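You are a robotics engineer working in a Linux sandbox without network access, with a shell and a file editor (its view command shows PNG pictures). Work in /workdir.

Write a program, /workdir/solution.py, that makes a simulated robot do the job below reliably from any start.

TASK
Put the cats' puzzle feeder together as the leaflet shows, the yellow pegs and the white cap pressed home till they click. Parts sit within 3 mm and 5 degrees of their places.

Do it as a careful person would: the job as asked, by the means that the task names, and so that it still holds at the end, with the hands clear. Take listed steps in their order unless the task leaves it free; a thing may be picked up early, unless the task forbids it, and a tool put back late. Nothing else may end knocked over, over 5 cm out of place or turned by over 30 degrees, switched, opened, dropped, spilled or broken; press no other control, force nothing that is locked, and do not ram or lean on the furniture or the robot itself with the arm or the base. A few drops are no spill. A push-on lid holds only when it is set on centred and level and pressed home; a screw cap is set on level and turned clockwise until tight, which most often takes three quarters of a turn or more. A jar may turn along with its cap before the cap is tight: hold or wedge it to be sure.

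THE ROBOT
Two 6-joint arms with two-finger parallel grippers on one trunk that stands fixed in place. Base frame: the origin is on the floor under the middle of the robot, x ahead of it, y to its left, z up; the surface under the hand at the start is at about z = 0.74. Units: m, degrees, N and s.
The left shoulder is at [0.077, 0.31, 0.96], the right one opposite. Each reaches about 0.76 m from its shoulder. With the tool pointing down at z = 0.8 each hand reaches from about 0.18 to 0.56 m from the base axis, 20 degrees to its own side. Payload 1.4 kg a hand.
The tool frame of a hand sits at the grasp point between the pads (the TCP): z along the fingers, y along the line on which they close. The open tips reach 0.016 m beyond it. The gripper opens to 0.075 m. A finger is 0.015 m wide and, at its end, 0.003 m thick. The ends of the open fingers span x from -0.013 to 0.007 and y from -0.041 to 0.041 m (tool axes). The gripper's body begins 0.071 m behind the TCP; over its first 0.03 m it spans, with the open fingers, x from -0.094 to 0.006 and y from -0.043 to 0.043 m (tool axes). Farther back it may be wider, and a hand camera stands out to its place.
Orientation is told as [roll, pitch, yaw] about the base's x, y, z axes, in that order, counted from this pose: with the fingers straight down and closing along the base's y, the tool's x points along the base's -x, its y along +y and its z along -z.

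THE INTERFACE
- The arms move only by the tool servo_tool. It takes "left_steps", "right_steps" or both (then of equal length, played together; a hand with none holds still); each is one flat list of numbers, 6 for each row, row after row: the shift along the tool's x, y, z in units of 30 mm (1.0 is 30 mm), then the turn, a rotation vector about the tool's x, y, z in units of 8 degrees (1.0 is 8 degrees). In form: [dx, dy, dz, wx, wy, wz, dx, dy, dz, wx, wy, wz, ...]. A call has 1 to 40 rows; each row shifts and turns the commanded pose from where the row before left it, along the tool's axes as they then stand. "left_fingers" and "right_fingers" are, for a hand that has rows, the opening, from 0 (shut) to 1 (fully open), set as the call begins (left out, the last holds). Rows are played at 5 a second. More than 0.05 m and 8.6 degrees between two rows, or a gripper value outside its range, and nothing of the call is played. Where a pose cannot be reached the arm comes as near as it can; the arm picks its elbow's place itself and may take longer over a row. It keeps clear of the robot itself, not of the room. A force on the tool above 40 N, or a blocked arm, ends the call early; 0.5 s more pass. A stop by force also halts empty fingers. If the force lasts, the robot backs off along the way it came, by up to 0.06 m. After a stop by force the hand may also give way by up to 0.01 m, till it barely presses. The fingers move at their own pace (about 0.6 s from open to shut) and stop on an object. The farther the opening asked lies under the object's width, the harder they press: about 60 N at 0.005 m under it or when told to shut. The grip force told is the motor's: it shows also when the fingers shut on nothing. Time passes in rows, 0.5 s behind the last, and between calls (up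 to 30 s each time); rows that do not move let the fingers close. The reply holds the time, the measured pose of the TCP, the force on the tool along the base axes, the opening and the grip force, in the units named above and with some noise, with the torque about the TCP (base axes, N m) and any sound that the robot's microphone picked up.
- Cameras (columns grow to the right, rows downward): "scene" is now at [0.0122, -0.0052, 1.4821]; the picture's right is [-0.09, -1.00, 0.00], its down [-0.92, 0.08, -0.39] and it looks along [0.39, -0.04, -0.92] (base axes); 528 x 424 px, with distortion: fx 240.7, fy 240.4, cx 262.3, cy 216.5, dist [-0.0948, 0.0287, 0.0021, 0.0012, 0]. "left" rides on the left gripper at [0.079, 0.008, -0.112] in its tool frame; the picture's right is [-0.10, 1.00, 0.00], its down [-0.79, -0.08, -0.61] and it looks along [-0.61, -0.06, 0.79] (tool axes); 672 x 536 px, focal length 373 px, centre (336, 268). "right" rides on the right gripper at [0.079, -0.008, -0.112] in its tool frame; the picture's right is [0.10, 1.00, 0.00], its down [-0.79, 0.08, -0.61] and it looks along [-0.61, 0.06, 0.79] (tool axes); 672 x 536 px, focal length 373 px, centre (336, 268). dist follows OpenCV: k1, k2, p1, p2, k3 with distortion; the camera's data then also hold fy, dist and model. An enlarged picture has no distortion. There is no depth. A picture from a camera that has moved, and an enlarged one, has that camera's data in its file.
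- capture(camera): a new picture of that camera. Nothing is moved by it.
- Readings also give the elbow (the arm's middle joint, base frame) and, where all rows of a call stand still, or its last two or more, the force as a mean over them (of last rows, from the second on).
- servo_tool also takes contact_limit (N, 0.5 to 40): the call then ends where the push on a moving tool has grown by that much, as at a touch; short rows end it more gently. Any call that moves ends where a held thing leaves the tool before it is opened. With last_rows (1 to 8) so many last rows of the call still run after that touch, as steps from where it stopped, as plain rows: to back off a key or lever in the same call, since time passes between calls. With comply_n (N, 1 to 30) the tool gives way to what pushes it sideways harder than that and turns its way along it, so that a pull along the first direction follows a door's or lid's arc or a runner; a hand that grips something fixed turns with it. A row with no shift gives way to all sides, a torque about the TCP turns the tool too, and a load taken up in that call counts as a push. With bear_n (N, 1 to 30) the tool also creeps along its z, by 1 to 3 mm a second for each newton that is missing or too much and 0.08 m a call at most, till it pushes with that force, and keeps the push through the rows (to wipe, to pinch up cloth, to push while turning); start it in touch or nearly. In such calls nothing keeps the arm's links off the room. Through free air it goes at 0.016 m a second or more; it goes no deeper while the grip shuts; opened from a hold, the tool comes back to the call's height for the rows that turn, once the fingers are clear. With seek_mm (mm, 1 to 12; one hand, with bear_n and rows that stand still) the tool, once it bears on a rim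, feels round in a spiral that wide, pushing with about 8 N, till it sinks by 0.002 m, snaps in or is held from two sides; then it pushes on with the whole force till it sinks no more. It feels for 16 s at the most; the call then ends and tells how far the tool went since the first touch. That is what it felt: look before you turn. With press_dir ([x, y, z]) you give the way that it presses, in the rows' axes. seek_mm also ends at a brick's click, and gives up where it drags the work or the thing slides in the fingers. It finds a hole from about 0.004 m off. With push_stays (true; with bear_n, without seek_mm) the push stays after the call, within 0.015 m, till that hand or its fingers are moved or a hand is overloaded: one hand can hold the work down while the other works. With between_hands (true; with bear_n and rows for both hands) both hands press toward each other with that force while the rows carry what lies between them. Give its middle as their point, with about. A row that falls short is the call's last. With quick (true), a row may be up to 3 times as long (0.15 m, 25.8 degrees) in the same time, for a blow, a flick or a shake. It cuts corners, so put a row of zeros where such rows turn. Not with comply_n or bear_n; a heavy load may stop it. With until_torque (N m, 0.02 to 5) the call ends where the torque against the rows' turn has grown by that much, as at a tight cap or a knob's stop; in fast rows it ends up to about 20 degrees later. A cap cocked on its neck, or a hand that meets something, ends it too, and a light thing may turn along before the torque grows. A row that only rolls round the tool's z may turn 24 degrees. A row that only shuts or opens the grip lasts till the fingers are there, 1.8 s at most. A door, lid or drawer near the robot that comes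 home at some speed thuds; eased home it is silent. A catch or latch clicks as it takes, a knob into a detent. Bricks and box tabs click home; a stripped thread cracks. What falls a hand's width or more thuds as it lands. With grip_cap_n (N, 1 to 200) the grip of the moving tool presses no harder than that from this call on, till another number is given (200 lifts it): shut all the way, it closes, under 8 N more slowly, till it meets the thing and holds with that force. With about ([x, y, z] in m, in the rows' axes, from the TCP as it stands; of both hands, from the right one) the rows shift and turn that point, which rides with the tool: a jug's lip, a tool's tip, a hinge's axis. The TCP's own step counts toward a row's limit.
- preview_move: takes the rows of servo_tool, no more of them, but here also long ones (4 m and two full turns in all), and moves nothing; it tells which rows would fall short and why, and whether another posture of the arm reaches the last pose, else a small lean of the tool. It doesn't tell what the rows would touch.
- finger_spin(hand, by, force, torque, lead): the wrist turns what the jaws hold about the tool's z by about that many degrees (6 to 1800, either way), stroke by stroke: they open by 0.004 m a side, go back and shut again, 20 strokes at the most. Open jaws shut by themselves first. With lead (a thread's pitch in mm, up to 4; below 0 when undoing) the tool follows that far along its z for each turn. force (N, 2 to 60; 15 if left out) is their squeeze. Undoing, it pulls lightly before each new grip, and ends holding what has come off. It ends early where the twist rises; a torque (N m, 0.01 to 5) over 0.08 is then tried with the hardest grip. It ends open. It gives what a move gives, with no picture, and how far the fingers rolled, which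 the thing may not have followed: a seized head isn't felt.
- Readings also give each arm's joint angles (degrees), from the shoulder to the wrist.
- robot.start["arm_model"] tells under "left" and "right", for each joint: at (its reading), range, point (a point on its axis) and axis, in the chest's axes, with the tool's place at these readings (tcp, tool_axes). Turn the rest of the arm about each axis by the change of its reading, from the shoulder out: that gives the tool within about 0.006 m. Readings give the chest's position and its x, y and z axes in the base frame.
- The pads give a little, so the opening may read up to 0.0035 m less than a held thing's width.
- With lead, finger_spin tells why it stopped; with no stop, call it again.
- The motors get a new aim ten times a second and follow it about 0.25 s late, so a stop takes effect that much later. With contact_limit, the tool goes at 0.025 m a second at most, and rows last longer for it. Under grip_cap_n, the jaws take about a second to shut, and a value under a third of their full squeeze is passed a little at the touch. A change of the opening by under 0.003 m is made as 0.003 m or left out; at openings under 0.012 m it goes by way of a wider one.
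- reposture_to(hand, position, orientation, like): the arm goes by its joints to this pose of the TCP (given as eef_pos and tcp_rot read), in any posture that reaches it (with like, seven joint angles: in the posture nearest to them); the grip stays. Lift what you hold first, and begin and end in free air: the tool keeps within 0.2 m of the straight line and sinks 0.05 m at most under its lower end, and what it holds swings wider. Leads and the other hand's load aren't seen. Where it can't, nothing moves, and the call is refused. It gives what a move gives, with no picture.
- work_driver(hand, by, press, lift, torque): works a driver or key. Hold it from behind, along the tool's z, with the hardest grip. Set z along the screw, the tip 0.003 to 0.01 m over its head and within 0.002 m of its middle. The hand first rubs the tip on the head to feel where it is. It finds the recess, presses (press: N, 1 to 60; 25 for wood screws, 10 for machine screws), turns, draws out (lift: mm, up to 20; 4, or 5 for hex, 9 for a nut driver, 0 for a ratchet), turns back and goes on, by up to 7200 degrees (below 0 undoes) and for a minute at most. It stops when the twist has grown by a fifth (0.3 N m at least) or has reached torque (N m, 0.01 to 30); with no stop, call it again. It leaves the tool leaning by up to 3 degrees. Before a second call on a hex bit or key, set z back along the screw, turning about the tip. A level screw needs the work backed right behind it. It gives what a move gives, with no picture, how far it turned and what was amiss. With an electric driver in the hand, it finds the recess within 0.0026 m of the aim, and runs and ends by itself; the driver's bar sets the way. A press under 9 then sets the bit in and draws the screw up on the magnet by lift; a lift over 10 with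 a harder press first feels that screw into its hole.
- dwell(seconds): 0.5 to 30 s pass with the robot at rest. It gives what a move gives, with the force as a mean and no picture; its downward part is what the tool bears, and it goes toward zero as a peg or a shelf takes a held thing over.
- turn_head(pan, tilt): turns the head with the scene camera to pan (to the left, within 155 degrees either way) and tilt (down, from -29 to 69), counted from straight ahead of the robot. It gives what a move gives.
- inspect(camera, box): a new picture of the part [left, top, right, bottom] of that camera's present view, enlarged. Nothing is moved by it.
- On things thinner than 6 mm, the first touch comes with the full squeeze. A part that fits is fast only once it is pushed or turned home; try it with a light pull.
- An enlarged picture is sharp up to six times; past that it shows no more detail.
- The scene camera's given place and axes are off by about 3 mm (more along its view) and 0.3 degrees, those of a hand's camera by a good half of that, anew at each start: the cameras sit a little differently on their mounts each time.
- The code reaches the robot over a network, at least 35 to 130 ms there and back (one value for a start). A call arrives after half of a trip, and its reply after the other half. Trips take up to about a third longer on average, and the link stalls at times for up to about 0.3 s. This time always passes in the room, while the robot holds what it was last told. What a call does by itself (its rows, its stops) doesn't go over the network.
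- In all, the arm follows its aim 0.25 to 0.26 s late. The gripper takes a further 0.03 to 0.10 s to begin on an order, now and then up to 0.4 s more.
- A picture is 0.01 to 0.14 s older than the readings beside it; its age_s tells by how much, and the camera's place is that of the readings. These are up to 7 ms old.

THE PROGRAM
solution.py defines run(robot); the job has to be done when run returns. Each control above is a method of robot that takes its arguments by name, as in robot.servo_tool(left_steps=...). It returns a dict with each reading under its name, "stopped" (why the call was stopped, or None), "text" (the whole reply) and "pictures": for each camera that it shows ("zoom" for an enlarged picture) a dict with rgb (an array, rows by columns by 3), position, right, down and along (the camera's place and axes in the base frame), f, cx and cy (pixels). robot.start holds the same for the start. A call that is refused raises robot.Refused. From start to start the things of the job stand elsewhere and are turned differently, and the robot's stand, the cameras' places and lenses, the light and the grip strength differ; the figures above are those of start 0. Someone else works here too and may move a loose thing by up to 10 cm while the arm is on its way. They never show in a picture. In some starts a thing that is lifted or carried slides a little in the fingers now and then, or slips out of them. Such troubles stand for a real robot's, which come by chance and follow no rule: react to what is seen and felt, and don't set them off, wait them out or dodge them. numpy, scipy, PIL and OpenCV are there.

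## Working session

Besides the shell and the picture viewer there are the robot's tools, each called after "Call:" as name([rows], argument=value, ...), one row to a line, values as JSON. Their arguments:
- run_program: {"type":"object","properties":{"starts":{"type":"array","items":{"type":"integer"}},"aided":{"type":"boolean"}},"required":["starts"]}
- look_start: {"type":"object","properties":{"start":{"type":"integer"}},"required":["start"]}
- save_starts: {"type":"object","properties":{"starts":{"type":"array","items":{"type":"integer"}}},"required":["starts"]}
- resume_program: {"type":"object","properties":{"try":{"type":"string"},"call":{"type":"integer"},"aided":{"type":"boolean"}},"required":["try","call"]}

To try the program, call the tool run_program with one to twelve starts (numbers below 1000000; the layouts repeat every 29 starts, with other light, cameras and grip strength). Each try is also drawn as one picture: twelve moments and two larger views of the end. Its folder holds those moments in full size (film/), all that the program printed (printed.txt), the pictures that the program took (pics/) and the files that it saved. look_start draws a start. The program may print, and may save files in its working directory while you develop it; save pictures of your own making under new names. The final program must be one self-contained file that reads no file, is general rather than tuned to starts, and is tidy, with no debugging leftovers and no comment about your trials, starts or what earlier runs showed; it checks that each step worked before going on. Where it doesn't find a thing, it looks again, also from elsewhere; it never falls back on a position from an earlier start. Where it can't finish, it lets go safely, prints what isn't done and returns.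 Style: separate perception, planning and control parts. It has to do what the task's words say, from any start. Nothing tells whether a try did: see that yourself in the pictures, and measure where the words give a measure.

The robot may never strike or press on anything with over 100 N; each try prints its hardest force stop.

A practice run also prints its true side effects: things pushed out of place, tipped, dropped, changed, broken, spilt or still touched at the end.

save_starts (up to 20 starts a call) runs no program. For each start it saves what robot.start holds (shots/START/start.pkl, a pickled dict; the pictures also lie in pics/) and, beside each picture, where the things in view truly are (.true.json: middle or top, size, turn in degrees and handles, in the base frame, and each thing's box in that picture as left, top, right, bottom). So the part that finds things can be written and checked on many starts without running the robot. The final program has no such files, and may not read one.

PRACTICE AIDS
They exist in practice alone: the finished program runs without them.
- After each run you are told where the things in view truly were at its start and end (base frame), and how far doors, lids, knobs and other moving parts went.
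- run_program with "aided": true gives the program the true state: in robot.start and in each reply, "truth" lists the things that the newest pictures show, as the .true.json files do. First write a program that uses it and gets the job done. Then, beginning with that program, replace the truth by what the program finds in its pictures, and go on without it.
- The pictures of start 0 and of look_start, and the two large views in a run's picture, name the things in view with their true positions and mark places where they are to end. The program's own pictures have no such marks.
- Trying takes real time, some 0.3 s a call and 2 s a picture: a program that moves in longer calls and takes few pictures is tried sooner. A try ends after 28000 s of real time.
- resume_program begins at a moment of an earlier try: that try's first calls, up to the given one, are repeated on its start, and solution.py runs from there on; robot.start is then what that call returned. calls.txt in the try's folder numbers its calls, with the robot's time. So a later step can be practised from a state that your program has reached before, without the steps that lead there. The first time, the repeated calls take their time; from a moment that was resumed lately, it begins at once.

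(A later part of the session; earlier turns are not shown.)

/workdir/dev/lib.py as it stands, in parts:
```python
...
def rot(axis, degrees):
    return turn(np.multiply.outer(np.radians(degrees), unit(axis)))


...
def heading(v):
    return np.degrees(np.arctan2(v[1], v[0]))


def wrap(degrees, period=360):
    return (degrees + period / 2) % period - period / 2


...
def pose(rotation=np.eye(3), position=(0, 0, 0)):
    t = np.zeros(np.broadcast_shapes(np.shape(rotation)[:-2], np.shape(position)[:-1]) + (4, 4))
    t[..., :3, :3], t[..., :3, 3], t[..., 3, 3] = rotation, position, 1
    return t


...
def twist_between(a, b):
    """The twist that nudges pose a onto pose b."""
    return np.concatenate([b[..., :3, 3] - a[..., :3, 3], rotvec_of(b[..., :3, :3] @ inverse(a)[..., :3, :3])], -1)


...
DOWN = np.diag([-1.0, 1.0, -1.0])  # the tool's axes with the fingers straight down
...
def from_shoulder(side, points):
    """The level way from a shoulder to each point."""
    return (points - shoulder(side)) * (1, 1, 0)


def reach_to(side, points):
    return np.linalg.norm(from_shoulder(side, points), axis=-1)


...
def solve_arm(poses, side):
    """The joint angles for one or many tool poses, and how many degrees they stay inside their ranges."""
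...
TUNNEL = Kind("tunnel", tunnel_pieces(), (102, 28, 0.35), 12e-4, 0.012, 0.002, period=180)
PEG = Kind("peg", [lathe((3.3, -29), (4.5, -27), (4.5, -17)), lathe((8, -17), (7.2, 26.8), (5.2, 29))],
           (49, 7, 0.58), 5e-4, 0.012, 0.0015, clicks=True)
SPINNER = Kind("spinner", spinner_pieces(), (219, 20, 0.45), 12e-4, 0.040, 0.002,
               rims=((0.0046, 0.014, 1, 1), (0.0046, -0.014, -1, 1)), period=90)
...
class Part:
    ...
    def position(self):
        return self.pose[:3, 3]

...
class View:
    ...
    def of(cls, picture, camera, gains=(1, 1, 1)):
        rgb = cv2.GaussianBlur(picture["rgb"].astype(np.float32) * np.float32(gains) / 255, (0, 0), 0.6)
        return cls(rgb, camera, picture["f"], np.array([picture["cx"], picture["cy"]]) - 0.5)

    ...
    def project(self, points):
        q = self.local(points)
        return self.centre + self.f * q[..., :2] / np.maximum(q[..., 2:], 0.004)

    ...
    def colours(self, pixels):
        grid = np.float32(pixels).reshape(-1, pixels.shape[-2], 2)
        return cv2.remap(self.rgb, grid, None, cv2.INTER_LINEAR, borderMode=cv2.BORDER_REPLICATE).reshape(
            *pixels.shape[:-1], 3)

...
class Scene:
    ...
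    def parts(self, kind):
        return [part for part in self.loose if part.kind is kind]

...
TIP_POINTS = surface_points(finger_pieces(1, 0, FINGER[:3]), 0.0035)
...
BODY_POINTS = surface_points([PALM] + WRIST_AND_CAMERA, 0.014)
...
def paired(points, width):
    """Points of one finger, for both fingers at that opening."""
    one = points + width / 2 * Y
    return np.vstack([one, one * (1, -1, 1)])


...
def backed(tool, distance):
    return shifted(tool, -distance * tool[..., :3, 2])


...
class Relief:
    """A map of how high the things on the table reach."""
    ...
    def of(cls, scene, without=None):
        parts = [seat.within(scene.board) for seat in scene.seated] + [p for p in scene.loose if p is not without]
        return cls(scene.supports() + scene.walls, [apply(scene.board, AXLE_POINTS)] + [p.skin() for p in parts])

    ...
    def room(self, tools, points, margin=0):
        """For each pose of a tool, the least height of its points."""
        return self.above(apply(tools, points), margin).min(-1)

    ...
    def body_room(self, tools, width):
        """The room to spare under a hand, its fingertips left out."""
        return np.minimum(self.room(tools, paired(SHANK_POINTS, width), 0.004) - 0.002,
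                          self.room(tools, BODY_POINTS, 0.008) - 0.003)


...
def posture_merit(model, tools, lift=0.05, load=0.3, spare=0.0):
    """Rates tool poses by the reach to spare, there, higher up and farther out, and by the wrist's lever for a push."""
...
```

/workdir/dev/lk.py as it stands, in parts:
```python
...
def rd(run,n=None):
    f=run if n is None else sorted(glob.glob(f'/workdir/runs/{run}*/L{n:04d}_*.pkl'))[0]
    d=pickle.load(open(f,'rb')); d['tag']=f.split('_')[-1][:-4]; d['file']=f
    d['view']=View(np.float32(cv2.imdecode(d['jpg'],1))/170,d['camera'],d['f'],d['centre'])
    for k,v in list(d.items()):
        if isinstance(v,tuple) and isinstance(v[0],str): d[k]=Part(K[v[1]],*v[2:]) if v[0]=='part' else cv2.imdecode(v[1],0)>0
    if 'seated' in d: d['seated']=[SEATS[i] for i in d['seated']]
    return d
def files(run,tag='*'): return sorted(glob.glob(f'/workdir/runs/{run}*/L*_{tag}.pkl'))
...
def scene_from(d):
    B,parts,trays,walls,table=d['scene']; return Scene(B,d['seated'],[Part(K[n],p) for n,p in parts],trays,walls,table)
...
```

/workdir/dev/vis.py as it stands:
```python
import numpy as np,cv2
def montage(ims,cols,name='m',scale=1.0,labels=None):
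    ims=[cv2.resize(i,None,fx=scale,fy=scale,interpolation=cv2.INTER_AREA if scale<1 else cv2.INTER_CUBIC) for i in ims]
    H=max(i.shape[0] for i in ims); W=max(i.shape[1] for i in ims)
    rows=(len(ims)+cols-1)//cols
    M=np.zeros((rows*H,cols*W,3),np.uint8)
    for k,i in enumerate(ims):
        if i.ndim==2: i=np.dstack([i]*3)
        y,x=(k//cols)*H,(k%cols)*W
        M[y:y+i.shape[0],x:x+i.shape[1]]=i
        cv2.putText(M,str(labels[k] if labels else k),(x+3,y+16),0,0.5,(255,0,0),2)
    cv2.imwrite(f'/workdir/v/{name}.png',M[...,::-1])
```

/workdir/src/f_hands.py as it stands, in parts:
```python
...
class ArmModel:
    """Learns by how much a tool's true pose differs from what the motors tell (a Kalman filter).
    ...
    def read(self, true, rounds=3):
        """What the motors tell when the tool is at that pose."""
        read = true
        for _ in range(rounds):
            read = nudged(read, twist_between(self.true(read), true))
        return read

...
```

```bash
cd /workdir && cat src/b_robot.py && sed -n 1,400p src/g_planning.py
```

```text
# ======================================================================================================================
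# Models: the robot
# ======================================================================================================================

SIDE = {"left": 1, "right": -1}
DOWN = np.diag([-1.0, 1.0, -1.0])  # the tool's axes with the fingers straight down
SHOULDER_OUT, UPPER_ARM, FOREARM, FOREARM_BEND, WRIST = 0.02, 0.264, 0.2522, 13.76, 0.074
WRIST_TO_TCP = np.array([0.044, 0.0, 0.1664])
JOINT_RANGE = np.array([[-110, 110], [-88, 118], [2, 175], [-88, 88], [-88, 88], [-118, 118]], float)
STRAIGHT_ELBOW = FOREARM_BEND + 8  # the elbow is kept this far from its stretched position
STEADY_ELBOW = 38  # when it is straighter than this, the arm swings for a while after a move
LEAST_ELBOW = 26  # when it is straighter than this, the joints' friction reads as a great force and stops the arm
OPEN = 0.075
TIP = 0.0155  # how far the fingertips reach beyond the TCP

# Slices through a finger: z, the span in x, and the inner and outer face's distance from the pad's plane.
FINGER = np.array([[15.5, -4, 4, 0, 2], [13.8, -5.4, 7, 0, 2.5], [-12.5, -25, 7, 0, 7.2], [-33, -49, 7, 2.5, 15.6],
                   [-45, -63, 7, 2, 20], [-52, -95, 7, 2, 24], [-70, -96, 7, 2, 24]]) / 1000


def shoulder(side):
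    return np.array([0.06, 0.3 * SIDE[side], 0.96])


def from_shoulder(side, points):
    """The level way from a shoulder to each point."""
    return (points - shoulder(side)) * (1, 1, 0)


def reach_to(side, points):
    return np.linalg.norm(from_shoulder(side, points), axis=-1)


def arm_frames(q, side):
    """A point on each joint's axis, the axes, and the tool's pose.

    The angles are: the arm's heading, three pitches, the wrist's sideways lean and the hand's spin.
    """
    yaw, lift, elbow, pitch, lean, spin = np.moveaxis(q, -1, 0)
    base = rot(Z, yaw)
    pitched = base @ rot(Y, lift + elbow + pitch - 180)
    leaned = pitched @ rot(X, lean)
    tool = leaned @ rot(Z, spin) @ DOWN
    links = [base[..., 0] * 0 + shoulder(side), base[..., 0] * SHOULDER_OUT, (base @ rot(Y, lift))[..., 2] * UPPER_ARM,
             (base @ rot(Y, lift + elbow - FOREARM_BEND))[..., 2] * FOREARM, -pitched[..., 2] * WRIST, base[..., 0] * 0]
    points = np.cumsum(np.stack(links, -2), -2)
    axes = np.stack([base[..., 2], base[..., 1], base[..., 1], base[..., 1], pitched[..., 0], leaned[..., 2]], -2)
    return points, axes, pose(tool, points[..., 5, :] + tool @ WRIST_TO_TCP)


def forward(q, side):
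    return arm_frames(q, side)[2]


def solve_arm(poses, side):
    """The joint angles for one or many tool poses, and how many degrees they stay inside their ranges."""
    poses = np.asarray(poses)
    axes = poses[..., :3, :3]
    centre = poses[..., :3, 3] - axes @ WRIST_TO_TCP - shoulder(side)
    yaw = np.arctan2(centre[..., 1], centre[..., 0])
    m = axes @ DOWN
    along = np.cos(yaw)[..., None] * m[..., 0, :] + np.sin(yaw)[..., None] * m[..., 1, :]
    across = -np.sin(yaw)[..., None] * m[..., 0, :] + np.cos(yaw)[..., None] * m[..., 1, :]
    lean = np.arcsin(np.clip(-across[..., 2], -1, 1))
    pitch = np.arctan2(along[..., 2], m[..., 2, 2])
    spin = np.arctan2(across[..., 0], across[..., 1])
    out = np.hypot(centre[..., 0], centre[..., 1]) - SHOULDER_OUT + WRIST * np.sin(pitch)
    up = centre[..., 2] + WRIST * np.cos(pitch)
    cosine = (out ** 2 + up ** 2 - UPPER_ARM ** 2 - FOREARM ** 2) / (2 * UPPER_ARM * FOREARM)
    bend = np.arccos(np.clip(cosine, -1, 1))
    lift = np.arctan2(out, up) - np.arctan2(FOREARM * np.sin(bend), UPPER_ARM + FOREARM * np.cos(bend))
    elbow = bend + np.radians(FOREARM_BEND)
    q = np.degrees(np.stack([yaw, lift, elbow, pitch + np.pi - lift - elbow, lean, spin], -1))
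    margin = np.minimum(q - JOINT_RANGE[:, 0], JOINT_RANGE[:, 1] - q).min(-1)
    return q, np.minimum(margin, (q[..., 2] - STRAIGHT_ELBOW) / 2 - 100 * np.maximum(cosine - 1, 0))


def box_corners(low, high):
    return np.array(list(itertools.product(*zip(low, high))), float)


def block(low, high):
    """A box between two corners that are given in millimetres."""
    return box_corners(low, high) / 1000


def finger_pieces(sign, offset, slices=FINGER):
    """A finger as convex pieces (corner points in the tool's frame), with its pad that far from the middle."""
    cuts = [box_corners((x0, sign * (offset + y0), z), (x1, sign * (offset + y1), z)) for z, x0, x1, y0, y1 in slices]
    return [np.vstack(pair) for pair in zip(cuts[:-1], cuts[1:])]


PALM = block((-95, -43, -100), (8, 43, -61))
WRIST_AND_CAMERA = [block((-85, -40, -260), (0, 40, -100)), block((70, -24, -142), (102, 24, -104)),
                    block((0, -15, -150), (70, 15, -115))]


def hand_pieces(width):
    return finger_pieces(1, width / 2) + finger_pieces(-1, width / 2) + [PALM]


# ======================================================================================================================
# Planning: room to move
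# ======================================================================================================================

TIP_POINTS = surface_points(finger_pieces(1, 0, FINGER[:3]), 0.0035)
SHANK_POINTS = surface_points(finger_pieces(1, 0, FINGER[2:]), 0.008)
BODY_POINTS = surface_points([PALM] + WRIST_AND_CAMERA, 0.014)
HULL_POINTS = surface_points(hand_pieces(OPEN) + WRIST_AND_CAMERA, 0.035)
AXLE_POINTS = surface_points([AXLE_PIECE], 0.003)
LENS = np.array([0.079, 0, -0.112])
RELEASE = 0.016  # by how much the fingers open to let go
NO_WAY = -1000.0  # the merit of what can't be done; what is easy has a merit near zero


def paired(points, width):
    """Points of one finger, for both fingers at that opening."""
    one = points + width / 2 * Y
    return np.vstack([one, one * (1, -1, 1)])


def hand_points(width):
    return np.vstack([paired(TIP_POINTS, width), paired(SHANK_POINTS, width), BODY_POINTS])


def backed(tool, distance):
    return shifted(tool, -distance * tool[..., :3, 2])


def way_in(tool):
    """The direction from which the fingers come down on both sides of a part: up, as far as their planes allow."""
    return unit(Z - tool[..., 2:3, 1] * tool[..., :3, 1])


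class Relief:
    """A map of how high the things on the table reach."""
    LOW, GRAIN, SHAPE = np.array([-0.2, -0.9]), 0.002, (600, 900)

    def __init__(self, boxes, clouds):
        heights = np.full(self.SHAPE, TABLE, np.float32)
        for box in sorted(boxes, key=lambda b: b[:, 2].max()):
            cv2.fillConvexPoly(heights, cv2.convexHull(np.int32(np.stack(self.cells(box)[::-1], 1))), box[:, 2].max())
        for cloud in clouds:
            np.maximum.at(heights, self.cells(cloud), cloud[:, 2])
        self.maps = {0: cv2.morphologyEx(heights, cv2.MORPH_CLOSE, np.ones((3, 3)))}

    @classmethod
    def of(cls, scene, without=None):
        parts = [seat.within(scene.board) for seat in scene.seated] + [p for p in scene.loose if p is not without]
        return cls(scene.supports() + scene.walls, [apply(scene.board, AXLE_POINTS)] + [p.skin() for p in parts])

    def cells(self, points):
        return tuple(np.clip(np.rint((points[..., k] - self.LOW[k]) / self.GRAIN), 0, self.SHAPE[k] - 1).astype(int)
                     for k in (0, 1))

    def above(self, points, margin=0):
        """How high each point is above the highest thing within the margin round it."""
        if margin not in self.maps:
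            self.maps[margin] = cv2.dilate(self.maps[0], np.ones([2 * round(margin / self.GRAIN) + 1] * 2))
        return points[..., 2] - self.maps[margin][self.cells(points)]

    def room(self, tools, points, margin=0):
        """For each pose of a tool, the least height of its points."""
        return self.above(apply(tools, points), margin).min(-1)

    def outlines(self):
        """Points round the things on the table."""
        contours = cv2.findContours(np.uint8(self.maps[0] > TABLE + 0.002), cv2.RETR_EXTERNAL, cv2.CHAIN_APPROX_NONE)[0]
        cells = np.vstack([contour[::3, 0, ::-1] for contour in contours])
        return np.c_[self.LOW + cells * self.GRAIN, np.full(len(cells), TABLE)]

    def body_room(self, tools, width):
        """The room to spare under a hand, its fingertips left out."""
        return np.minimum(self.room(tools, paired(SHANK_POINTS, width), 0.004) - 0.002,
                          self.room(tools, BODY_POINTS, 0.008) - 0.003)


def room_merit(room, plenty):
    return np.where(room > 0, -0.8 * ramp(room, plenty, 0) ** 2, NO_WAY)


def trunk_room(read):
    """How far a hand stays clear of the robot's plate and of the pillars under its shoulders, for read poses."""
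    x, y, z = np.moveaxis(apply(read, HULL_POINTS), -1, 0)
    plate = np.maximum(np.maximum(x - 0.166, np.abs(y) - 0.448), z - 0.854)
    pillars = np.maximum(np.hypot(x, np.abs(y) - 0.3) - 0.1, z - 1.0)
    return np.minimum(plate, pillars).min(-1)


def posture_merit(model, tools, lift=0.05, load=0.3, spare=0.0):
    """Rates tool poses by the reach to spare, there, higher up and farther out, and by the wrist's lever for a push."""
    read = model.read(tools, 1)
    q, margin = solve_arm(read, model.side)
    beyond = shifted(read, lift * Z + spare * unit(from_shoulder(model.side, read[..., :3, 3])))
    margin = np.minimum(margin, solve_arm(beyond, model.side)[1] + 2)
    lever = np.linalg.norm((arm_frames(q, model.side)[0][..., 3, :] - read[..., :3, 3])[..., :2], axis=-1)
    merit = (-ramp(margin, 13, 2) ** 2 - 0.6 * ramp(q[..., 2], STEADY_ELBOW + 10, STEADY_ELBOW - 12) ** 2
             - load * (lever / 0.11) ** 2 - 0.15 * (q[..., 5] / 90) ** 2)
    return np.where(margin > 2, merit + room_merit(trunk_room(read) - 0.008, 0.025), NO_WAY)


def attainable(q):
    """Joint angles brought within their ranges."""
    low = np.maximum(JOINT_RANGE[:, 0], np.where(np.arange(6) == 2, STRAIGHT_ELBOW, -np.inf))
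    return np.clip(q, low, JOINT_RANGE[:, 1])


def joint_way(side, start, goal):
    """Poses on the way from one read pose to another on which the joints turn evenly."""
    first, last = (attainable(solve_arm(end, side)[0]) for end in (start, goal))
    for count in itertools.count(2):
        poses = forward(np.linspace(first, last, count), side)
        distance, angle = gap(poses[:-1], poses[1:])
        if distance.max() < 0.035 and angle.max() < 7.5:
            return poses


def elbow_angle(side, read):
    return solve_arm(read, side)[0][..., 2]


def stations(side, ends, level, back):
    """Poses over the ends of a way: at a level at least and, where they are far out, drawn back by some way."""
    out = from_shoulder(side, ends[:, :3, 3])
    drawn = np.clip(np.linalg.norm(out, axis=1, keepdims=True) - 0.48, 0, back)
    return shifted(ends, np.maximum(level - ends[:, 2, 3:], 0) * Z - drawn * unit(out))


def clear_stations(model, ends, relief, points):
    """The nearest stations between which a hand's points pass clear of everything; else the farthest in reach."""
    bent = np.minimum(elbow_angle(model.side, model.read(ends, 2)) - 0.5, STEADY_ELBOW)
    room = np.minimum(relief.room(ends, points, 0.006) - 0.002, 0.008)
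    found = ends
    for level, back in sorted(itertools.product(np.arange(ends[:, 2, 3].min(), 1.05, 0.012), (0, 0.03, 0.06, 0.1)), key=sum):
        poses = stations(model.side, ends, level, back)
        reads, legs = model.read(poses, 2), np.linspace(ends, poses, 7)
        if np.all(elbow_angle(model.side, reads) > bent) and np.all(relief.room(legs, points, 0.006) > room):
            found, way = poses, joint_way(model.side, *reads)
            trunk = trunk_room(way)
            if relief.room(model.true(way), points, 0.02).min() > 0.022 and trunk.min() >= min(0.005, *trunk[[0, -1]]):
                break
    return found


def facing(side, point, tilt, spin):
    """A tool's axes, tilted forward from straight down toward a point and spun about the fingers."""
    return rot(Z, heading(point - shoulder(side))) @ rot(Y, -np.asarray(tilt)) @ rot(Z, spin) @ DOWN


def vantage(model, relief, point, distance, spin=0, least_tilt=0):
    """A pose from which the hand's camera sees a point at about that distance beyond the fingers; or None."""
    tools = backed(pose(facing(model.side, point, np.arange(least_tilt, 50, 5), spin), point), distance)
    fit = (posture_merit(model, tools, 0.03, 0) > -0.5) & (relief.room(tools, hand_points(OPEN), 0.02) > 0.035)
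    return tools[np.argmax(fit)] if fit.any() else None


# ======================================================================================================================
# Planning: grips
# ======================================================================================================================

GRIP = np.dtype([("tool", float, (4, 4)), ("width", float), ("bite", float), ("merit", float), ("family", "U60"),
                 ("seats", bool), ("gives", bool)])
ALL_ROUND = range(0, 360, 15)


def grips_at(point, width, bites, closing=Y, spins=ALL_ROUND, period=15, step=10, merit=0.0, seats=False, gives=False):
    """The grips at a point of a part (in millimetres), from all round the line on which the fingers close.

    A bite is how far beyond the TCP that point lies. The grips of a family differ only by the part's symmetry.
    seats and gives tell whether they leave the part free to be seated, or to be taken by the other hand.
    """
    records = []
    for bite, pitch in itertools.product(bites, range(-180, 180, step)):
        tool = backed(pose(turn_onto(Y, closing) @ rot(Y, -pitch) @ DOWN, np.array(point) / 1000), bite / 1000)
        records += [(turned @ tool, width / 1000, bite / 1000, merit - 0.08 * (bite - bites[0]),
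                     str((*np.int32([*point, *closing * 9]).tolist(), bite, pitch, spin % period)),
                     seats and abs(pitch) <= 30, gives) for spin, turned in zip(spins, pose(rot(Z, spins)))]
    return records


def tunnel_grips():
    turned = dict(spins=(0, 180), period=180)
    records = []
    for y in (-14, 0, 14):
        records += grips_at((0, y, -3), 53, [8], X, merit=-0.02 * abs(y), seats=True, gives=y != 0, **turned)
    for x, z in ((0, 25), (-23, 8), (23, 8)):
        records += grips_at((x, 0, z), 56, [8], merit=-0.5, seats=x == 0, **turned)
    for y, sign in itertools.product((-1, 1), repeat=2):
        for spoke in rot(Y, range(0, -181, -30)) @ X:  # on the wall
            records += grips_at(25 * spoke + (0, 21 * y, 2.5), 3.3, [10], sign * spoke, merit=-0.5, gives=True, **turned)
        for spoke in rot(Y, (-36, -144)) @ X:  # from the arch to the opposite foot
            records += grips_at((0, 17 * y, 2.5) - 3.3 * spoke, 59.5, [6], sign * spoke, merit=-0.7, **turned)
    return records


def grip_table(records):
    return np.array(records, GRIP).view(np.recarray)


GRIPS = {
    CUP: grip_table(grips_at((0, 0, 8), 46, [8], seats=True)),
    LID: grip_table(grips_at((0, 0, 7), 15, [9], seats=True) + grips_at((0, 0, -6), 48, [10], merit=-0.8, gives=True)),
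    TUNNEL: grip_table(tunnel_grips()),
    PEG: grip_table(grips_at((0, 0, 17), 15, [10, 13], seats=True)
                    + grips_at((0, 0, 6), 15.5, [10, 13], step=5, merit=-0.1)
                    + grips_at((0, 0, -9), 16, [10, 13], step=5, gives=True)
                    + grips_at((0, 0, -3), 16, [10, 13], merit=-0.15, gives=True)
                    + grips_at((0, 0, -25), 9, [10, 12], merit=-1.2, gives=True)
                    + [grip for end in (Z, -Z) for grip in grips_at((0, 0, 0), 58, [11], end, [0], step=5, merit=-0.5)]),
    SPINNER: grip_table(grips_at((0, 0, 9), 22, [8, 11], period=90, seats=True)
                        + grips_at((28, 0, -5), 4, [10], spins=range(0, 360, 90), period=90, merit=-0.5, gives=True)),
    CAP: grip_table(grips_at((0, 0, 4), 18, [11, 13], seats=True) + grips_at((0, 0, 0), 18, [9, 12], merit=-0.1)
                    + grips_at((0, 0, -3), 18, [9, 12], merit=-0.1)),
}
SKINS = {kind: KDTree(kind.skin) for kind in KINDS}

# How a part may be set down: what points up in its frame, by how much that may be off, and the turnovers still due.
RESTS = {CUP: [(Z, 20, 0), (X, 20, 1)], LID: [(Z, 35, 0)], TUNNEL: [(rot(X, -23) @ Z, 17, 0), (Y, 15, 1)],
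         PEG: [(X, 35, 0)], SPINNER: [(Z, 35, 0), (X, 25, 1)], CAP: [(Z, 24, 0), (X, 24, 1)]}


def levelled(part):
    """A part's pose; a round one is spun so that its y is level."""
    if part.kind.period:
        return part.pose
    return pose(rot(Z, heading(part.pose[:3, 2])) @ rot(Y, part.tilt), part.position)


def touches(kind, tools, points):
    """Whether a hand's points meet a part, for each pose of the tool in the part's frame."""
    return np.isfinite(SKINS[kind].query(apply(tools, points), distance_upper_bound=0.0026)[0]).any(-1)


def rest_merit(kind, rotations):
    """Rates the orientations in which a part might be let go on the table."""
    x, y, z = np.abs(rotations[..., 2, 0]), np.abs(rotations[..., 2, 1]), rotations[..., 2, 2]
    up = np.stack([x, y, z] if kind is TUNNEL else [np.hypot(x, y), 0 * z, z], -1)
    offs = [(angle_between(up, rest) / tolerance, due) for rest, tolerance, due in RESTS[kind]]
    return np.max([np.where(off < 1, -0.7 * off ** 2 - 3 * due, NO_WAY) for off, due in offs], 0)


def gripped(part, tool, grip):
    """A part in the tool's frame, once the fingers have shut on it and brought it into line."""
    held = inverse(tool) @ part.pose
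    bite = apply(held @ grip.tool, grip.bite * Z)
    held = turned_about(held, bite, turn_onto((held @ grip.tool)[:3, 1], Y))
    return Part(part.kind, shifted(held, -bite[1] * Y), shaded=True)


def motion_onto(part, other):
    """The motion that takes a part to another's place with the least turn that its symmetry allows."""
    rotation = turn_onto(part.pose[:3, 2], other.pose[:3, 2])
    if part.kind.period:
        turns = other.pose[:3, :3] @ rot(Z, range(0, 360, part.kind.period)) @ part.pose[:3, :3].T
        rotation = max(turns, key=np.trace)
    return pose(rotation, other.position - rotation @ part.position)


def landing_miss(foot, entry, eye):
    """How far beside its entry a part's foot stands, going by the line of sight on which it was seen."""
    return (foot + (foot - eye) * (entry[2] - foot[2]) / (foot[2] - eye[2])) - entry


# ======================================================================================================================
# Planning: how a part gets to its seat
# ======================================================================================================================

@dataclass(eq=False)
class Move:
    """A pose for one hand's tool."""
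    merit: float = NO_WAY
    side: str = None
    tool: np.ndarray = None

    def __bool__(self):
        return bool(self.merit > NO_WAY / 2)


@dataclass(eq=False)
class Pick(Move):
    """Taking a part: with which grip, how far the fingers are open before, and how far they scoop it along y."""
    part: Part = None
    grip: np.record = None
    opening: float = OPEN
    scoop: float = 0.0


class Seating(Move):
    """The pose in which the held part is seated."""


class PutDown(Move):
    """The pose in which the held part is let go on the table."""


@dataclass(eq=False)
class Handover(Move):
    """The pose in which the held part is offered, and how the other hand takes it."""
    taking: Pick = None


def best_of(sort, side, merits, tools):
    return sort(merits.max(), side, tools[np.argmax(merits)]) if len(merits) else sort()


def by_merit(move):
    return move.merit


def other_side(side):
    return "left" if side == "right" else "right"


class Planner:
    """Plans the way of one loose part to one seat: directly, through the other hand, or by way of the table."""
    PUT_DOWN_COST = 2.5
    MEETINGS = [(x, 0, z) for x in (0.30, 0.37) for z in (0.86, 0.90)]

    def __init__(self, scene, part, seat, models):
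        self.scene, self.part, self.kind, self.models = scene, part, part.kind, models
        self.seat, self.relief = seat.within(scene.board), Relief.of(scene, part)
        self.handover_cost = 1.0 if self.kind is PEG else 3.5
        self.seating_merits = {}

    def finger_gap(self, tools, widths, sign):
        """How far from the part one finger finds room; under zero where it has to scoop the part aside.

        A finger that would open downward slides along what the part lies on instead.
        """
        outward, up = sign * tools[:, :3, 1], way_in(tools)
        sliding = outward - np.minimum(outward[:, 2:], 0) / up[:, 2:] * up
        shut = shifted(tools, widths[:, None] / 2 * outward)
        free = [self.relief.room(shifted(shut, out * sliding), TIP_POINTS * (1, sign, 1)) > 0.0003
                for out in np.arange(-5, 19) / 1000]
        return (np.cumprod(free, 0).sum(0) - 6) / 1000

    def picks(self, side, skew):
        """The best way to pick the part up for each family of grips, with the fingers that far askew."""
        part = replace(self.part, pose=levelled(self.part))
        grips, tools = GRIPS[self.kind], part.pose @ GRIPS[self.kind].tool
        keep = (np.abs(tools[:, 2, 1]) < 0.55) & (tools[:, 2, 2] < -0.45)
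        grips, tools = grips[keep], tools[keep]
        bites = tools[:, :3, 3] + grips.bite[:, None] * tools[:, :3, 2]
        tools = turned_about(tools, bites, rot(Z, skew))
        upper = part.skin()[part.skin()[:, 2] > part.position[2]]
        keep = posture_merit(self.models[side], tools) > NO_WAY / 2
        grips, tools = grips[keep], tools[keep]
        roll, buried = np.abs(tools[:, 2, 1]), np.mean(self.relief.above(upper) < -0.004)
        merits = grips.merit - 3 * roll ** 2 - abs(skew) / 40 * (1 + 4 * roll + 2 * (grips.width > 0.05)) - 6 * buried
        gaps = np.array([self.finger_gap(tools, grips.width, sign) for sign in (1, -1)])
        spare = gaps.sum(0)
        merits -= (1.4 * np.sum(ramp(gaps, 0.011, -0.005) ** 2, 0) + ramp(spare, 0.012, 0.004)) * (1 + abs(skew) / 20)
        places = gaps - np.minimum(spare / 3, 0.0035)
        places = np.minimum(places, np.maximum(0.007, 0.009 - places[::-1]))
        openings, scoops = grips.width + places.sum(0), np.subtract(*np.minimum(places + 0.003, 0))
        merits[(spare < 0.004) | (gaps.min(0) < -0.0055) | (openings > OPEN)] = NO_WAY
        centred = shifted(tools, (places[0] - places[1])[:, None] / 2 * tools[:, :3, 1])
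        merits += posture_merit(self.models[side], centred, load=0.15)
        best = {}
        for k in np.argsort(-merits)[:np.sum(merits > NO_WAY / 2)]:
            if grips.family[k] in best and best[grips.family[k]].merit >= merits[k]:
                continue
            merit = merits[k] + room_merit(self.relief.body_room(centred[k], openings[k]), 0.015)
            way = inverse(part.pose) @ shifted(tools[k], np.outer([0, 0.008, 0.016, 0.03], way_in(tools[k])))
            if (merit > best.get(grips.family[k], Move()).merit + 1e-6 and merit > NO_WAY / 2
                    and not touches(self.kind, way, hand_points(grips.width[k] + 0.009 + abs(skew) / 3000)).any()):
                best[grips.family[k]] = Pick(merit, side, centred[k], part, grips[k], openings[k], scoops[k])
        return list(best.values())

    def pressing_merit(self, side, tools):
        """The soft arm presses a part home by aiming well below it, and that pose has to be open to it, too."""
        if not self.kind.clicks:
            return 0.0
        return np.maximum(posture_merit(self.models[side], raised(tools, -0.07), 0, 0), -1.2)

    def pick_to_press(self):
        """The pick with which a part that stands in its seat is best pressed home."""
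        picks = [pick for side in SIDE for pick in self.picks(side, 0) if pick.grip.seats]
        return max(picks, default=Pick(), key=lambda pick: pick.merit + self.pressing_merit(pick.side, pick.tool)
                   + posture_merit(self.models[pick.side], pick.tool, load=0.9))

    def seating(self, side, held, width):
        """How a hand seats the part that it holds (given in the tool's frame)."""
        tools = self.seat.pose @ pose(rot(Z, range(0, 360, self.kind.period or 10))) @ inverse(held.pose)
        merits = posture_merit(self.models[side], tools, self.kind.depth + 0.04, 0.9 if self.kind.clicks else 0.4, 0.014)
        tools, merits = tools[merits > NO_WAY / 2], merits[merits > NO_WAY / 2]
        merits += self.pressing_merit(side, tools)
        tips = np.vstack([paired(TIP_POINTS, width), paired(TIP_POINTS, width + RELEASE)])
        merits += room_merit(self.relief.room(tools, tips, 0.002) - 0.002 * self.kind.clicks, 0.003)
        merits += room_merit(self.relief.body_room(tools, width + RELEASE), 0.015)
        entry = self.seat.entry
        sights = entry + np.linspace(0.15, 0.7, 20)[:, None] * (apply(tools, LENS) - entry)[:, None]
        merits -= 0.6 * (self.relief.above(sights, 0.004).min(-1, initial=1) < 0)
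        return best_of(Seating, side, merits - NO_WAY ** 2 * (angle_between(held.pose[:3, 2], -Z) > 42), tools)

    def seating_merit(self, side, grip):
        if (side, grip.family) not in self.seating_merits:
            seating = self.seating(side, Part(self.kind, inverse(grip.tool)), grip.width) if grip.seats else Move()
            self.seating_merits[side, grip.family] = seating.merit
        return self.seating_merits[side, grip.family]
```

```bash
cd /workdir && sed -n 400,530p src/g_planning.py; cat dev/bench.py; cat dev/z3.py
```

```text
    def seating_grips(self, side):
        """The grips with which a hand seats the part well; their merit is that of seating it."""
        grips = GRIPS[self.kind][GRIPS[self.kind].seats].copy()
        grips.merit += [self.seating_merit(side, grip) for grip in grips]
        return grips[grips.merit > max(grips.merit.max() - 0.25, NO_WAY / 2)]

    def handover(self, side, held, width):
        """How a hand passes the part that it holds to the other hand."""
        taker = other_side(side)
        grips = self.seating_grips(taker)
        giver = KDTree(np.vstack([hand_points(width), hand_points(width + RELEASE)]))
        takings = []
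        for grip in grips:
            tool, points = held.pose @ grip.tool, hand_points(grip.width + RELEASE)
            space = giver.query(apply(backed(tool, np.array([[0], [0.03]])), points), distance_upper_bound=0.012)[0].min()
            if space > 0.005 and not touches(self.kind, grip.tool, hand_points(grip.width + 0.009)):
                takings.append(Pick(grip.merit - 0.8 * ramp(space, 0.012, 0.005), taker, tool, held, grip,
                                    min(grip.width + RELEASE, OPEN)))
        tilt, spin, lean = np.array(list(itertools.product(range(-15, 76, 15), range(-105, 106, 15), range(0, 76, 15)))).T
        offers = np.concatenate([pose(rot(X, -lean * SIDE[side]) @ facing(side, np.array(point), tilt, spin), point)
                                 for point in self.MEETINGS]) @ pose(position=-held.position)
        merits = self.meeting_merit(side, offers, width)
        offers, merits = offers[merits > NO_WAY / 2], merits[merits > NO_WAY / 2]
        best = Handover()
        for taking in sorted(takings, key=by_merit, reverse=True)[:24]:
            totals = merits + taking.merit - self.handover_cost
            hopeful = totals > best.merit
            totals[hopeful] += self.meeting_merit(taker, offers[hopeful] @ taking.tool, taking.opening)
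            if totals.max(initial=NO_WAY) > max(best.merit, NO_WAY / 2):
                best = Handover(totals.max(), side, offers[np.argmax(totals)], taking)
        return best

    def meeting_merit(self, side, tools, width):
        """Rates a hand's poses for a handover: within easy reach, low, and with its wrist on its own side."""
        margin = np.minimum(solve_arm(tools, side)[1], solve_arm(backed(tools, 0.06), side)[1])
        outward = apply(tools, (-0.04, 0, -0.17))[:, 1] * SIDE[side]
        merits = np.where((margin > 9) & (outward > 0.04) & (tools[:, 2, 2] < 0), 0.0, NO_WAY)
        fit = merits == 0
        merits[fit] = (room_merit(self.relief.room(tools[fit], hand_points(width)[::7], 0.02) - 0.02, 0.02)
                       - 0.5 * ramp(margin[fit], 25, 9) ** 2 - 0.3 * ramp(outward[fit], 0.12, 0.04)
                       - 2 * (tools[fit, 2, 3] - 0.85) + room_merit(trunk_room(tools[fit]) - 0.02, 0.02))
        return merits

    def free_spots(self, side):
        """Clear places on the table, and how well they suit the hand that is to pick the part up again."""
        server = max(SIDE, key=lambda s: self.seating_grips(s).merit.max(initial=NO_WAY))
        fetcher = other_side(server) if self.kind is PEG else server
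        spots = np.array(list(itertools.product(np.arange(0.27, 0.55, 0.025), np.arange(-0.5, 0.51, 0.025), [TABLE])))
        inland = [cv2.pointPolygonTest(np.float32(self.scene.table[:, :2]), spot[:2], True) for spot in spots.tolist()]
        merits = (-4 * np.abs(reach_to(fetcher, spots) - 0.33) - 8 * np.maximum(reach_to(side, spots) - 0.45, 0)
                  - 0.5 * ramp(np.array(inland), 0.13, 0.07) - 0.4 * (self.relief.above(spots, 0.08) < -0.002))
        merits[(np.array(inland) < 0.06) | (self.relief.above(spots, round(self.kind.radius + 0.02, 2)) < -0.002)] = NO_WAY
        best = np.argsort(-merits)[:6]
        return spots[best], merits[best]

    def put_down(self, side, held, width, anyhow=False):
        """How a hand sets the part down where, and turned so that, it is easier to take; or just somehow."""
        yaw, tilt, roll = np.array(list(itertools.product(ALL_ROUND, range(-35, 51, 5), (-15, 0, 15)))).T
        turns = pose(rot(Z, yaw) @ rot(Y, -tilt) @ rot(X, roll) @ DOWN)
        rests = rest_merit(self.kind, turns @ held.pose) - np.abs(roll) / 50 - self.PUT_DOWN_COST
        if anyhow:
            rests[(roll == 0) & (tilt % 15 == 0)] = 0
        turns, rests = turns[rests > NO_WAY / 2], rests[rests > NO_WAY / 2]
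        feet = apply(turns, held.position)
        feet[:, 2] = apply(turns, held.skin())[..., 2].min(-1, initial=1)
        spots, spot_merits = self.free_spots(side)
        tools = shifted(turns, spots[:, None] - feet).reshape(-1, 4, 4)
        merits = np.add.outer(spot_merits, rests).ravel() + posture_merit(self.models[side], tools, load=0.1)
        tools, merits = tools[merits > NO_WAY / 2], merits[merits > NO_WAY / 2]
        merits += room_merit(self.relief.room(tools, paired(TIP_POINTS, width + RELEASE)) + 0.001, 0.002)
        merits += room_merit(self.relief.body_room(tools, width + RELEASE), 0.012)
        return best_of(PutDown, side, merits, tools)

    def onward(self, side, held, width):
        """The best next move with the part in a hand."""
        best = self.seating(side, held, width)
        if best.merit < -self.handover_cost and self.kind not in (CUP, CAP):
            best = max(best, self.handover(side, held, width), key=by_merit)
        if best.merit < -self.PUT_DOWN_COST:
            best = max(best, self.put_down(side, held, width), key=by_merit)
        return best


def choose_pick(planners, failed):
    """The planner and the pick that promise the best way to the seat; picks like those that failed count less.

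    A pick's merit counts twice, since one that fails may push the part out of reach.
    """
    best, best_merit = (None, Pick()), NO_WAY / 2
    for skews in ([0], [-18, 18], [-35, 35]):
        options = [(planner, pick) for planner in planners for side in SIDE for skew in skews
                   for pick in planner.picks(side, skew)]
        for (_, pick), tool in itertools.product(options, failed):
            distance, angle = gap(pick.tool, tool)
            pick.merit -= 0.8 * ramp(distance + angle / 1000, 0.06, 0.0)
        options.sort(key=lambda option: -option[1].merit)
        routes = [(Planner.seating, 0, [o for o in options if o[1].grip.seats]),
                  (Planner.handover, planners[0].handover_cost, [o for o in options if o[1].grip.gives][:10]),
                  (Planner.put_down, Planner.PUT_DOWN_COST, options[:40])]
        for onward, cost, fitting in routes:
            for planner, pick in fitting:
                if 2 * pick.merit - cost > best_merit + 0.2:
                    held = Part(planner.kind, inverse(pick.grip.tool))
                    merit = 2 * pick.merit + onward(planner, pick.side, held, pick.grip.width).merit
                    if VERBOSE: print('   ', onward.__name__, pick.side, pick.grip.family, round(pick.merit, 2), round(merit, 2))  #dbg
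                    if merit > best_merit:
                        best, best_merit = (planner, pick), merit
        if best_merit > -3 - max(skews) / 6:
            break
    return best


# ======================================================================================================================
# Planning: the order of work, and drawing the board near
# ======================================================================================================================

# Which hand usually seats each kind, and how far from its shoulder it does so with ease.
SERVERS = {CUP: ("left", 0.54), LID: ("left", 0.54), TUNNEL: ("right", 0.50), PEG: ("left", 0.50),
           SPINNER: ("right", 0.51), CAP: ("right", 0.51)}

BOARD_DRAG = 0.125  # the radius at which the board's friction acts against turning


def next_seat(scene):
    """Of the seats that are due, one that a part stands in, or else the farthest; None once all is done."""
    return max(scene.due(), default=None, key=lambda seat: (
        scene.standing_in(seat) is not None, reach_to(SERVERS[seat.kind][0], seat.within(scene.board).position)))


def remoteness(boards, seated):

def _class(p):
    roll=np.degrees(np.arcsin(abs(p.tool[2,1]))); sk=angle_between(p.tool[:3,1],(p.part.pose@p.grip.tool)[:3,1])
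    return ('end' if p.grip.width>.05 else 'tail' if p.grip.width<.01 else 'roll' if roll>22 else 'across')+('S' if sk>25 else 's' if sk>8 else '')
def _bench(robot):
    job=Job(robot); job.prepare(); arm=job.arms['right']
    def attempt(pick,back=True):
        tag=f"{_class(pick)} {pick.merit:.1f} {_desc('right',pick.tool)} w{pick.grip.width*1000:.0f}+{(pick.opening-pick.grip.width)*1000:.0f} sc{pick.scoop*1000:.0f}"
        log('TRY',tag)
        try:
            o=grasp(arm,pick,job.scene)
            if o is not None: raise Setback('otherwise')
            at=arm.tool; b=arm.held.pose; arm.rise(.045); arm.check_held(1.5)
            log('RESULT ok',tag,'held',_tw(b,arm.held.pose),arm.held.score)
            if back:
                arm.go(raised(at,.004),.01); arm.press(2,3); arm.ease(); arm.let_go(); arm.rise(.05,way_in(arm.tool))
            return True
        except Setback as e:
            log('RESULT FAIL',tag,e); arm.held=None; arm.let_go(); arm.rise(.05,way_in(arm.tool))
    tun=job.scene.parts(TUNNEL)
    if tun and reach_to('right',tun[0].position)>.5:
        pl=Planner(job.scene,tun[0],SEATS[6],job.models); pick=max([p for s in (0,-18,18) for p in pl.picks('right',s)],key=by_merit,default=None)
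        if pick and attempt(replace(pick,part=pick.part),False):
            job.scene.loose.remove(tun[0]); mv=pl.put_down('right',arm.held,arm.width) or pl.put_down('right',arm.held,arm.width,True); put_down(arm,mv,pl.relief)
        job.park('right'); job.look_round()
    far=[p.position for p in job.scene.parts(PEG) if reach_to('right',p.position)>.57]
    for pos in far:
        done=set()
        for k in range(4):
            part=min(job.scene.parts(PEG),key=lambda p:np.linalg.norm(p.position-pos)); log('PEG',part.position,'moved',part.position-pos); pos=part.position
            pl=Planner(job.scene,part,SEATS[7],job.models); best={}
            for p in sorted([p for s in (0,-18,18,-35,35) for p in pl.picks('right',s)],key=by_merit): best[_class(p)]=p
            c=[p for n,p in best.items() if n not in done and p.merit>-3.5 and 'tail' not in n]
            if not c: break
            pick=max(c,key=lambda p:p.merit+1.0*('roll' in _class(p))+.8*('end' in _class(p))); done.add(_class(pick)); attempt(pick)
            job.park('right'); job.look_round()
_run=_bench
from lk import *
import lib
from p1 import desc
sc=scene_from(rd(sys.argv[1],int(sys.argv[2]))); seat=next_seat(sc); models={h:ArmModel(h) for h in SIDE}
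for part in sc.parts(seat.kind):
    pl=Planner(sc,part,seat,models); print(part.position.round(3),round(part.tilt),round(heading(part.pose[:3,2])))
    for skew in (0,-20,20):
        ps=sorted([p for s in SIDE for p in pl.picks(s,skew)],key=lambda p:-p.merit)
        for p in ps[:5]: print('  ',skew,round(p.merit,2),desc(p.side,p.tool),p.grip.family,f'w{p.grip.width*1000:.0f}+{(p.opening-p.grip.width)*1000:.0f}')
```

```bash
cd /workdir/dev && cat > q8.py <<'E'
from lk import *
ims=[]
for run in ('026_start10','027_start15','027_start25','027_start21'):
    fs=files(run,'survey'); d=rd(fs[0]); sc=scene_from(d); v=d['view']
    pv=plan_view_=None
    x,y=np.meshgrid(np.arange(.80,.42,-.0008),np.arange(-.2,-.66,-.0008),indexing='ij')
    ims.append(np.uint8(np.clip(v.colours(v.project(np.stack([x,y,0*x+.75],-1)))*300,0,255)))
    for p in sc.loose:
        if p.kind in(PEG,TUNNEL) and reach_to('right',p.position)>.6: print(run,p.kind.name,p.position.round(3),'r',reach_to('right',p.position).round(3),'axis vs radial',round(wrap(heading(p.pose[:3,2])-heading(from_shoulder('right',p.position)))),'tilt',round(p.tilt))
montage(ims,4,scale=.85)
E
python3 q8.py
```

```text
026_start10 tunnel [ 0.704 -0.569  0.768] r 0.697 axis vs radial -41 tilt 90
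026_start10 peg [ 0.72  -0.374  0.748] r 0.664 axis vs radial 104 tilt 89
026_start10 peg [ 0.688 -0.418  0.754] r 0.639 axis vs radial -168 tilt 90
027_start15 tunnel [ 0.678 -0.421  0.776] r 0.63 axis vs radial -52 tilt 2
027_start15 peg [ 0.723 -0.498  0.749] r 0.692 axis vs radial -88 tilt 94
027_start25 tunnel [ 0.658 -0.373  0.777] r 0.602 axis vs radial -91 tilt 1
027_start25 peg [ 0.675 -0.324  0.754] r 0.615 axis vs radial 168 tilt 87
027_start21 tunnel [ 0.67  -0.567  0.768] r 0.665 axis vs radial -20 tilt 38
027_start21 peg [ 0.643 -0.47   0.753] r 0.607 axis vs radial 37 tilt 91
```

View /workdir/v/m.png

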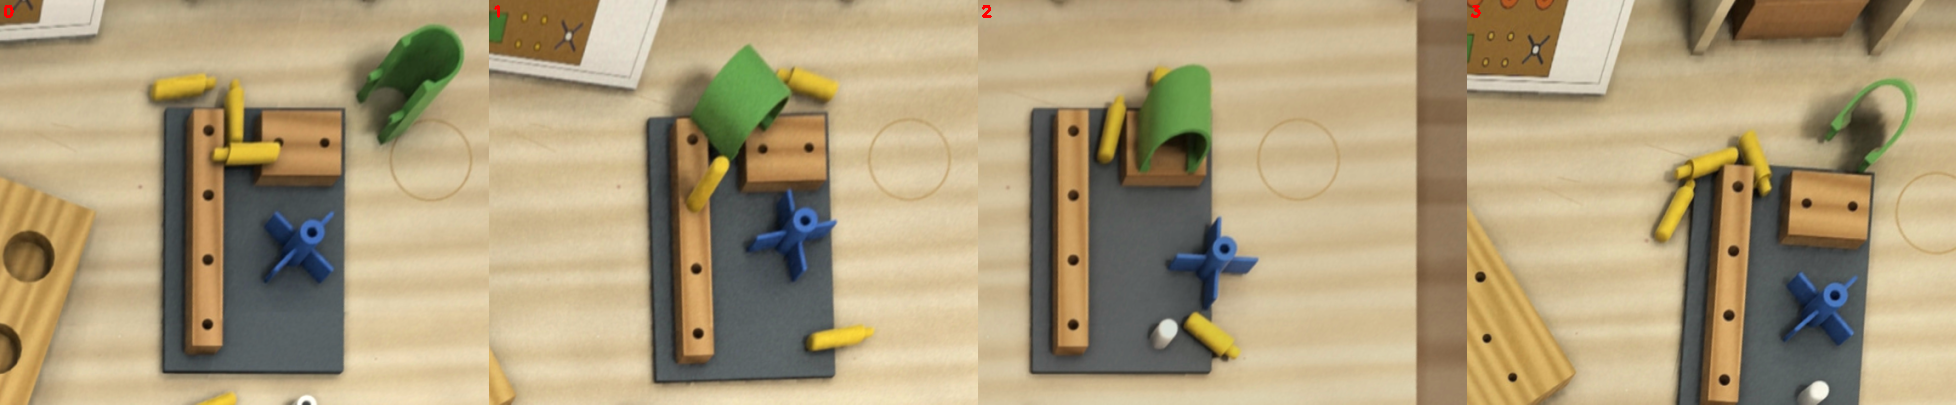

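```bash
cd /workdir/dev && sed -n 1,92p ../src/f_hands.py && cat > q9.py <<'E'
from lk import *
np.set_printoptions(precision=3,suppress=True,linewidth=200)
def farscene(run):
    for f in files(run,'survey'):
        d=rd(f)
        if d['scene'] and len(d['seated'])==7:
            sc=scene_from(d); far=max(sc.parts(PEG),key=lambda p:reach_to('right',p.position)); sc.loose=[p for p in sc.loose if p.kind is not PEG or p is far]; return sc,far
if __name__=='__main__':
  for run in ('026_start10','027_start15','027_start25'):
    sc,far=farscene(run); m=ArmModel('right'); rel=Relief.of(sc,far)
    print(run,far.position,'r',reach_to('right',far.position),'axis',wrap(heading(far.pose[:3,2])-heading(from_shoulder('right',far.position))),[p.position for p in sc.parts(SPINNER)])
    hd=heading(far.pose[:3,2]); hd=min((hd+90,hd-90),key=lambda h:abs(wrap(h-heading(from_shoulder('right',far.position)))))
    for skew in (-15,0,15):
        for t in range(36,54,1):
            T=backed(pose(rot(Z,hd+skew)@rot(Y,-t)@DOWN,far.position),.013); r=m.read(T,1); q,mar=solve_arm(r,'right')
            if q[2]>26 and mar>2:
                print('  skew',skew,'t',t,'el',q[2].round(),'merit',posture_merit(m,T).round(2),'body',(rel.room(T,BODY_POINTS)*1000).round(1),(rel.body_room(T,.072)*1000).round(1),'tips',(rel.room(T,paired(TIP_POINTS,.072))*1000).round(1),twist_between(T,r)); break
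E
python3 q9.py
```

```text
# ======================================================================================================================
# Perception: what the hands' cameras tell
# ======================================================================================================================

def about(origin, other):
    """The matrix that turns a twist about one origin into the same motion as a twist about another."""
    return np.block([[np.eye(3), np.cross(other - origin, np.eye(3))], [np.zeros((3, 3)), np.eye(3)]])


class ArmModel:
    """Learns by how much a tool's true pose differs from what the motors tell (a Kalman filter).

    The unknowns are offsets of the joints, the tool and the arm's base, the joints' sag and play under the links'
    weight, and a remainder that holds only near the place where it was measured.
    """
    LASTING = np.r_[[0.04] * 6, [0.003] * 3, [0.02] * 3, [0.004] * 3, [0.02] * 3, 0.003, 0.003, 0.01, 0.01, [0.01] * 3]
    LOCAL = np.r_[[0.0015] * 3, [0.005] * 3]
    LOCAL_REACH = 0.15
    MASSES = np.array([1.4, 1.0, 0.45, 0.4, 0.6])

    def __init__(self, side):
        self.side = side
        self.state = np.zeros(len(self.LASTING) + 6)
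        self.covariance = np.diag(np.r_[self.LASTING, self.LOCAL] ** 2)
        self.measured_at = np.eye(4)

    def design(self, read):
        """The tool's twist for each unknown."""
        points, axes, _ = arm_frames(solve_arm(read, self.side)[0], self.side)
        joints = np.swapaxes(np.concatenate([np.cross(axes, read[..., None, :3, 3] - points), axes], -1), -1, -2)
        middles = np.stack([points[..., 1:3, :].mean(-2), points[..., 2:4, :].mean(-2), points[..., 3, :],
                            points[..., 4, :], apply(read, (-0.04, 0, -0.11))], -2)
        moments = np.triu(np.tile(self.MASSES, (5, 1))) @ middles - np.cumsum(self.MASSES[::-1])[::-1, None] * points[..., 1:, :]
        torques = np.sum(np.cross(moments, -9.8 * Z) * axes[..., 1:, :], -1)[..., None, :]
        tool, plain = np.zeros(joints.shape), np.broadcast_to(np.eye(6), joints.shape)
        tool[..., :3, :3] = tool[..., 3:, 3:] = read[..., :3, :3]
        return np.concatenate([joints, tool, plain, joints[..., 1:5] * torques[..., :4],
                               joints[..., 3:] * np.tanh(torques[..., 2:] / 0.05), plain], -1)

    def fading(self, read):
        """The share of each unknown that holds at a pose: the remainder fades with the way from where it was measured."""
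        distance, angle = gap(read, self.measured_at)
        kept = np.exp(-((distance + 0.002 * angle) / self.LOCAL_REACH) ** 2 / 2)
        return np.where(np.arange(len(self.state)) < len(self.LASTING), 1.0, kept[..., None])

    def belief(self, read):
        """The state and its covariance at a pose."""
        fading = self.fading(read)
        fresh = np.diag(np.r_[0 * self.LASTING, (1.08 - fading[-1] ** 2) * self.LOCAL ** 2])
        return fading * self.state, self.covariance * np.outer(fading, fading) + fresh

    def true(self, read):
        return nudged(read, (self.design(read) @ (self.fading(read) * self.state)[..., None])[..., 0])

    def read(self, true, rounds=3):
        """What the motors tell when the tool is at that pose."""
        read = true
        for _ in range(rounds):
            read = nudged(read, twist_between(self.true(read), true))
        return read

    def spread(self, read, origin):
        """The covariance of the tool's twist about an origin."""
        design = about(read[:3, 3], origin) @ self.design(read)
        return design @ self.belief(read)[1] @ design.T

    def learn(self, read, expected, seen, spread, remaining):
        """Takes in that the hand's camera saw a thing elsewhere than expected.

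        spread and remaining are the covariances of that difference before and after the fit.
        """
        state, covariance = self.belief(read)
        design, believed = self.design(read), self.true(read)
        implied = expected @ inverse(seen) @ believed
        change = about(read[:3, 3], expected[:3, 3])
        gain = covariance @ (change @ design).T @ np.linalg.inv(spread)
        self.state = state + gain @ change @ (twist_between(read, implied) - design @ state)
        self.covariance = covariance - gain @ (spread - remaining) @ gain.T
        self.measured_at = read


def find_fingers(view, width):
    """How far off their place a picture, given in the tool's frame, shows the fingertips; or None."""
    pieces = finger_pieces(1, width / 2, FINGER[1:4]) + finger_pieces(-1, width / 2, FINGER[1:4])

    def measure(hand, reach):
        points, normals = silhouette(view, [apply(hand, piece) for piece in pieces], 1.5)
        tips = points[:, 2] > hand[2, 3] - 0.029
        return [find_edges(view, points[tips], normals[tips], reach * view.scale(np.zeros(3)), view.cover([]),
                           hollow_strength)]
    hand, _, edges = refine(np.eye(4), measure, spread_of(0.002, 0.01), (0.007, 0.005, 0.003, 0.002, 0.001))
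    found, looked = agreement(edges, 0.0004)
026_start10 [ 0.72  -0.374  0.748] r 0.663917264561738 axis 104.51316296774053 [array([ 0.564, -0.478,  0.76 ])]
  skew -15 t 41 el 30.0 merit -1.6 body 9.8 1.1 tips 3.2 [0. 0. 0. 0. 0. 0.]
  skew 0 t 42 el 29.0 merit -1.75 body 7.1 4.1 tips 3.1 [0. 0. 0. 0. 0. 0.]
  skew 15 t 46 el 28.0 merit -1.86 body -7.1 -12.8 tips 2.8 [0. 0. 0. 0. 0. 0.]
027_start15 [ 0.723 -0.498  0.749] r 0.6919785416885211 axis -88.36816740877637 [array([ 0.575, -0.481,  0.76 ])]
  skew -15 t 50 el 30.0 merit -1.59 body -14.1 -20.5 tips 3.0 [0. 0. 0. 0. 0. 0.]
  skew 0 t 48 el 26.0 merit -2.13 body -23.6 -26.6 tips 3.1 [0. 0. 0. 0. 0. 0.]
  skew 15 t 50 el 26.0 merit -2.12 body -29.0 -32.0 tips 3.0 [0. 0. 0. 0. 0. 0.]
027_start25 [ 0.723 -0.393  0.748] r 0.6691665482998695 axis 84.39901820228715 [array([ 0.549, -0.417,  0.76 ])]
  skew -15 t 45 el 31.0 merit -1.44 body -1.7 -4.7 tips -3.9 [0. 0. 0. 0. 0. 0.]
  skew 0 t 42 el 27.0 merit -1000.0 body 20.3 9.2 tips 2.4 [0. 0. 0. 0. 0. 0.]
  skew 15 t 43 el 31.0 merit -1.43 body -1.8 -14.1 tips 2.3 [0. 0. 0. 0. 0. 0.]
```

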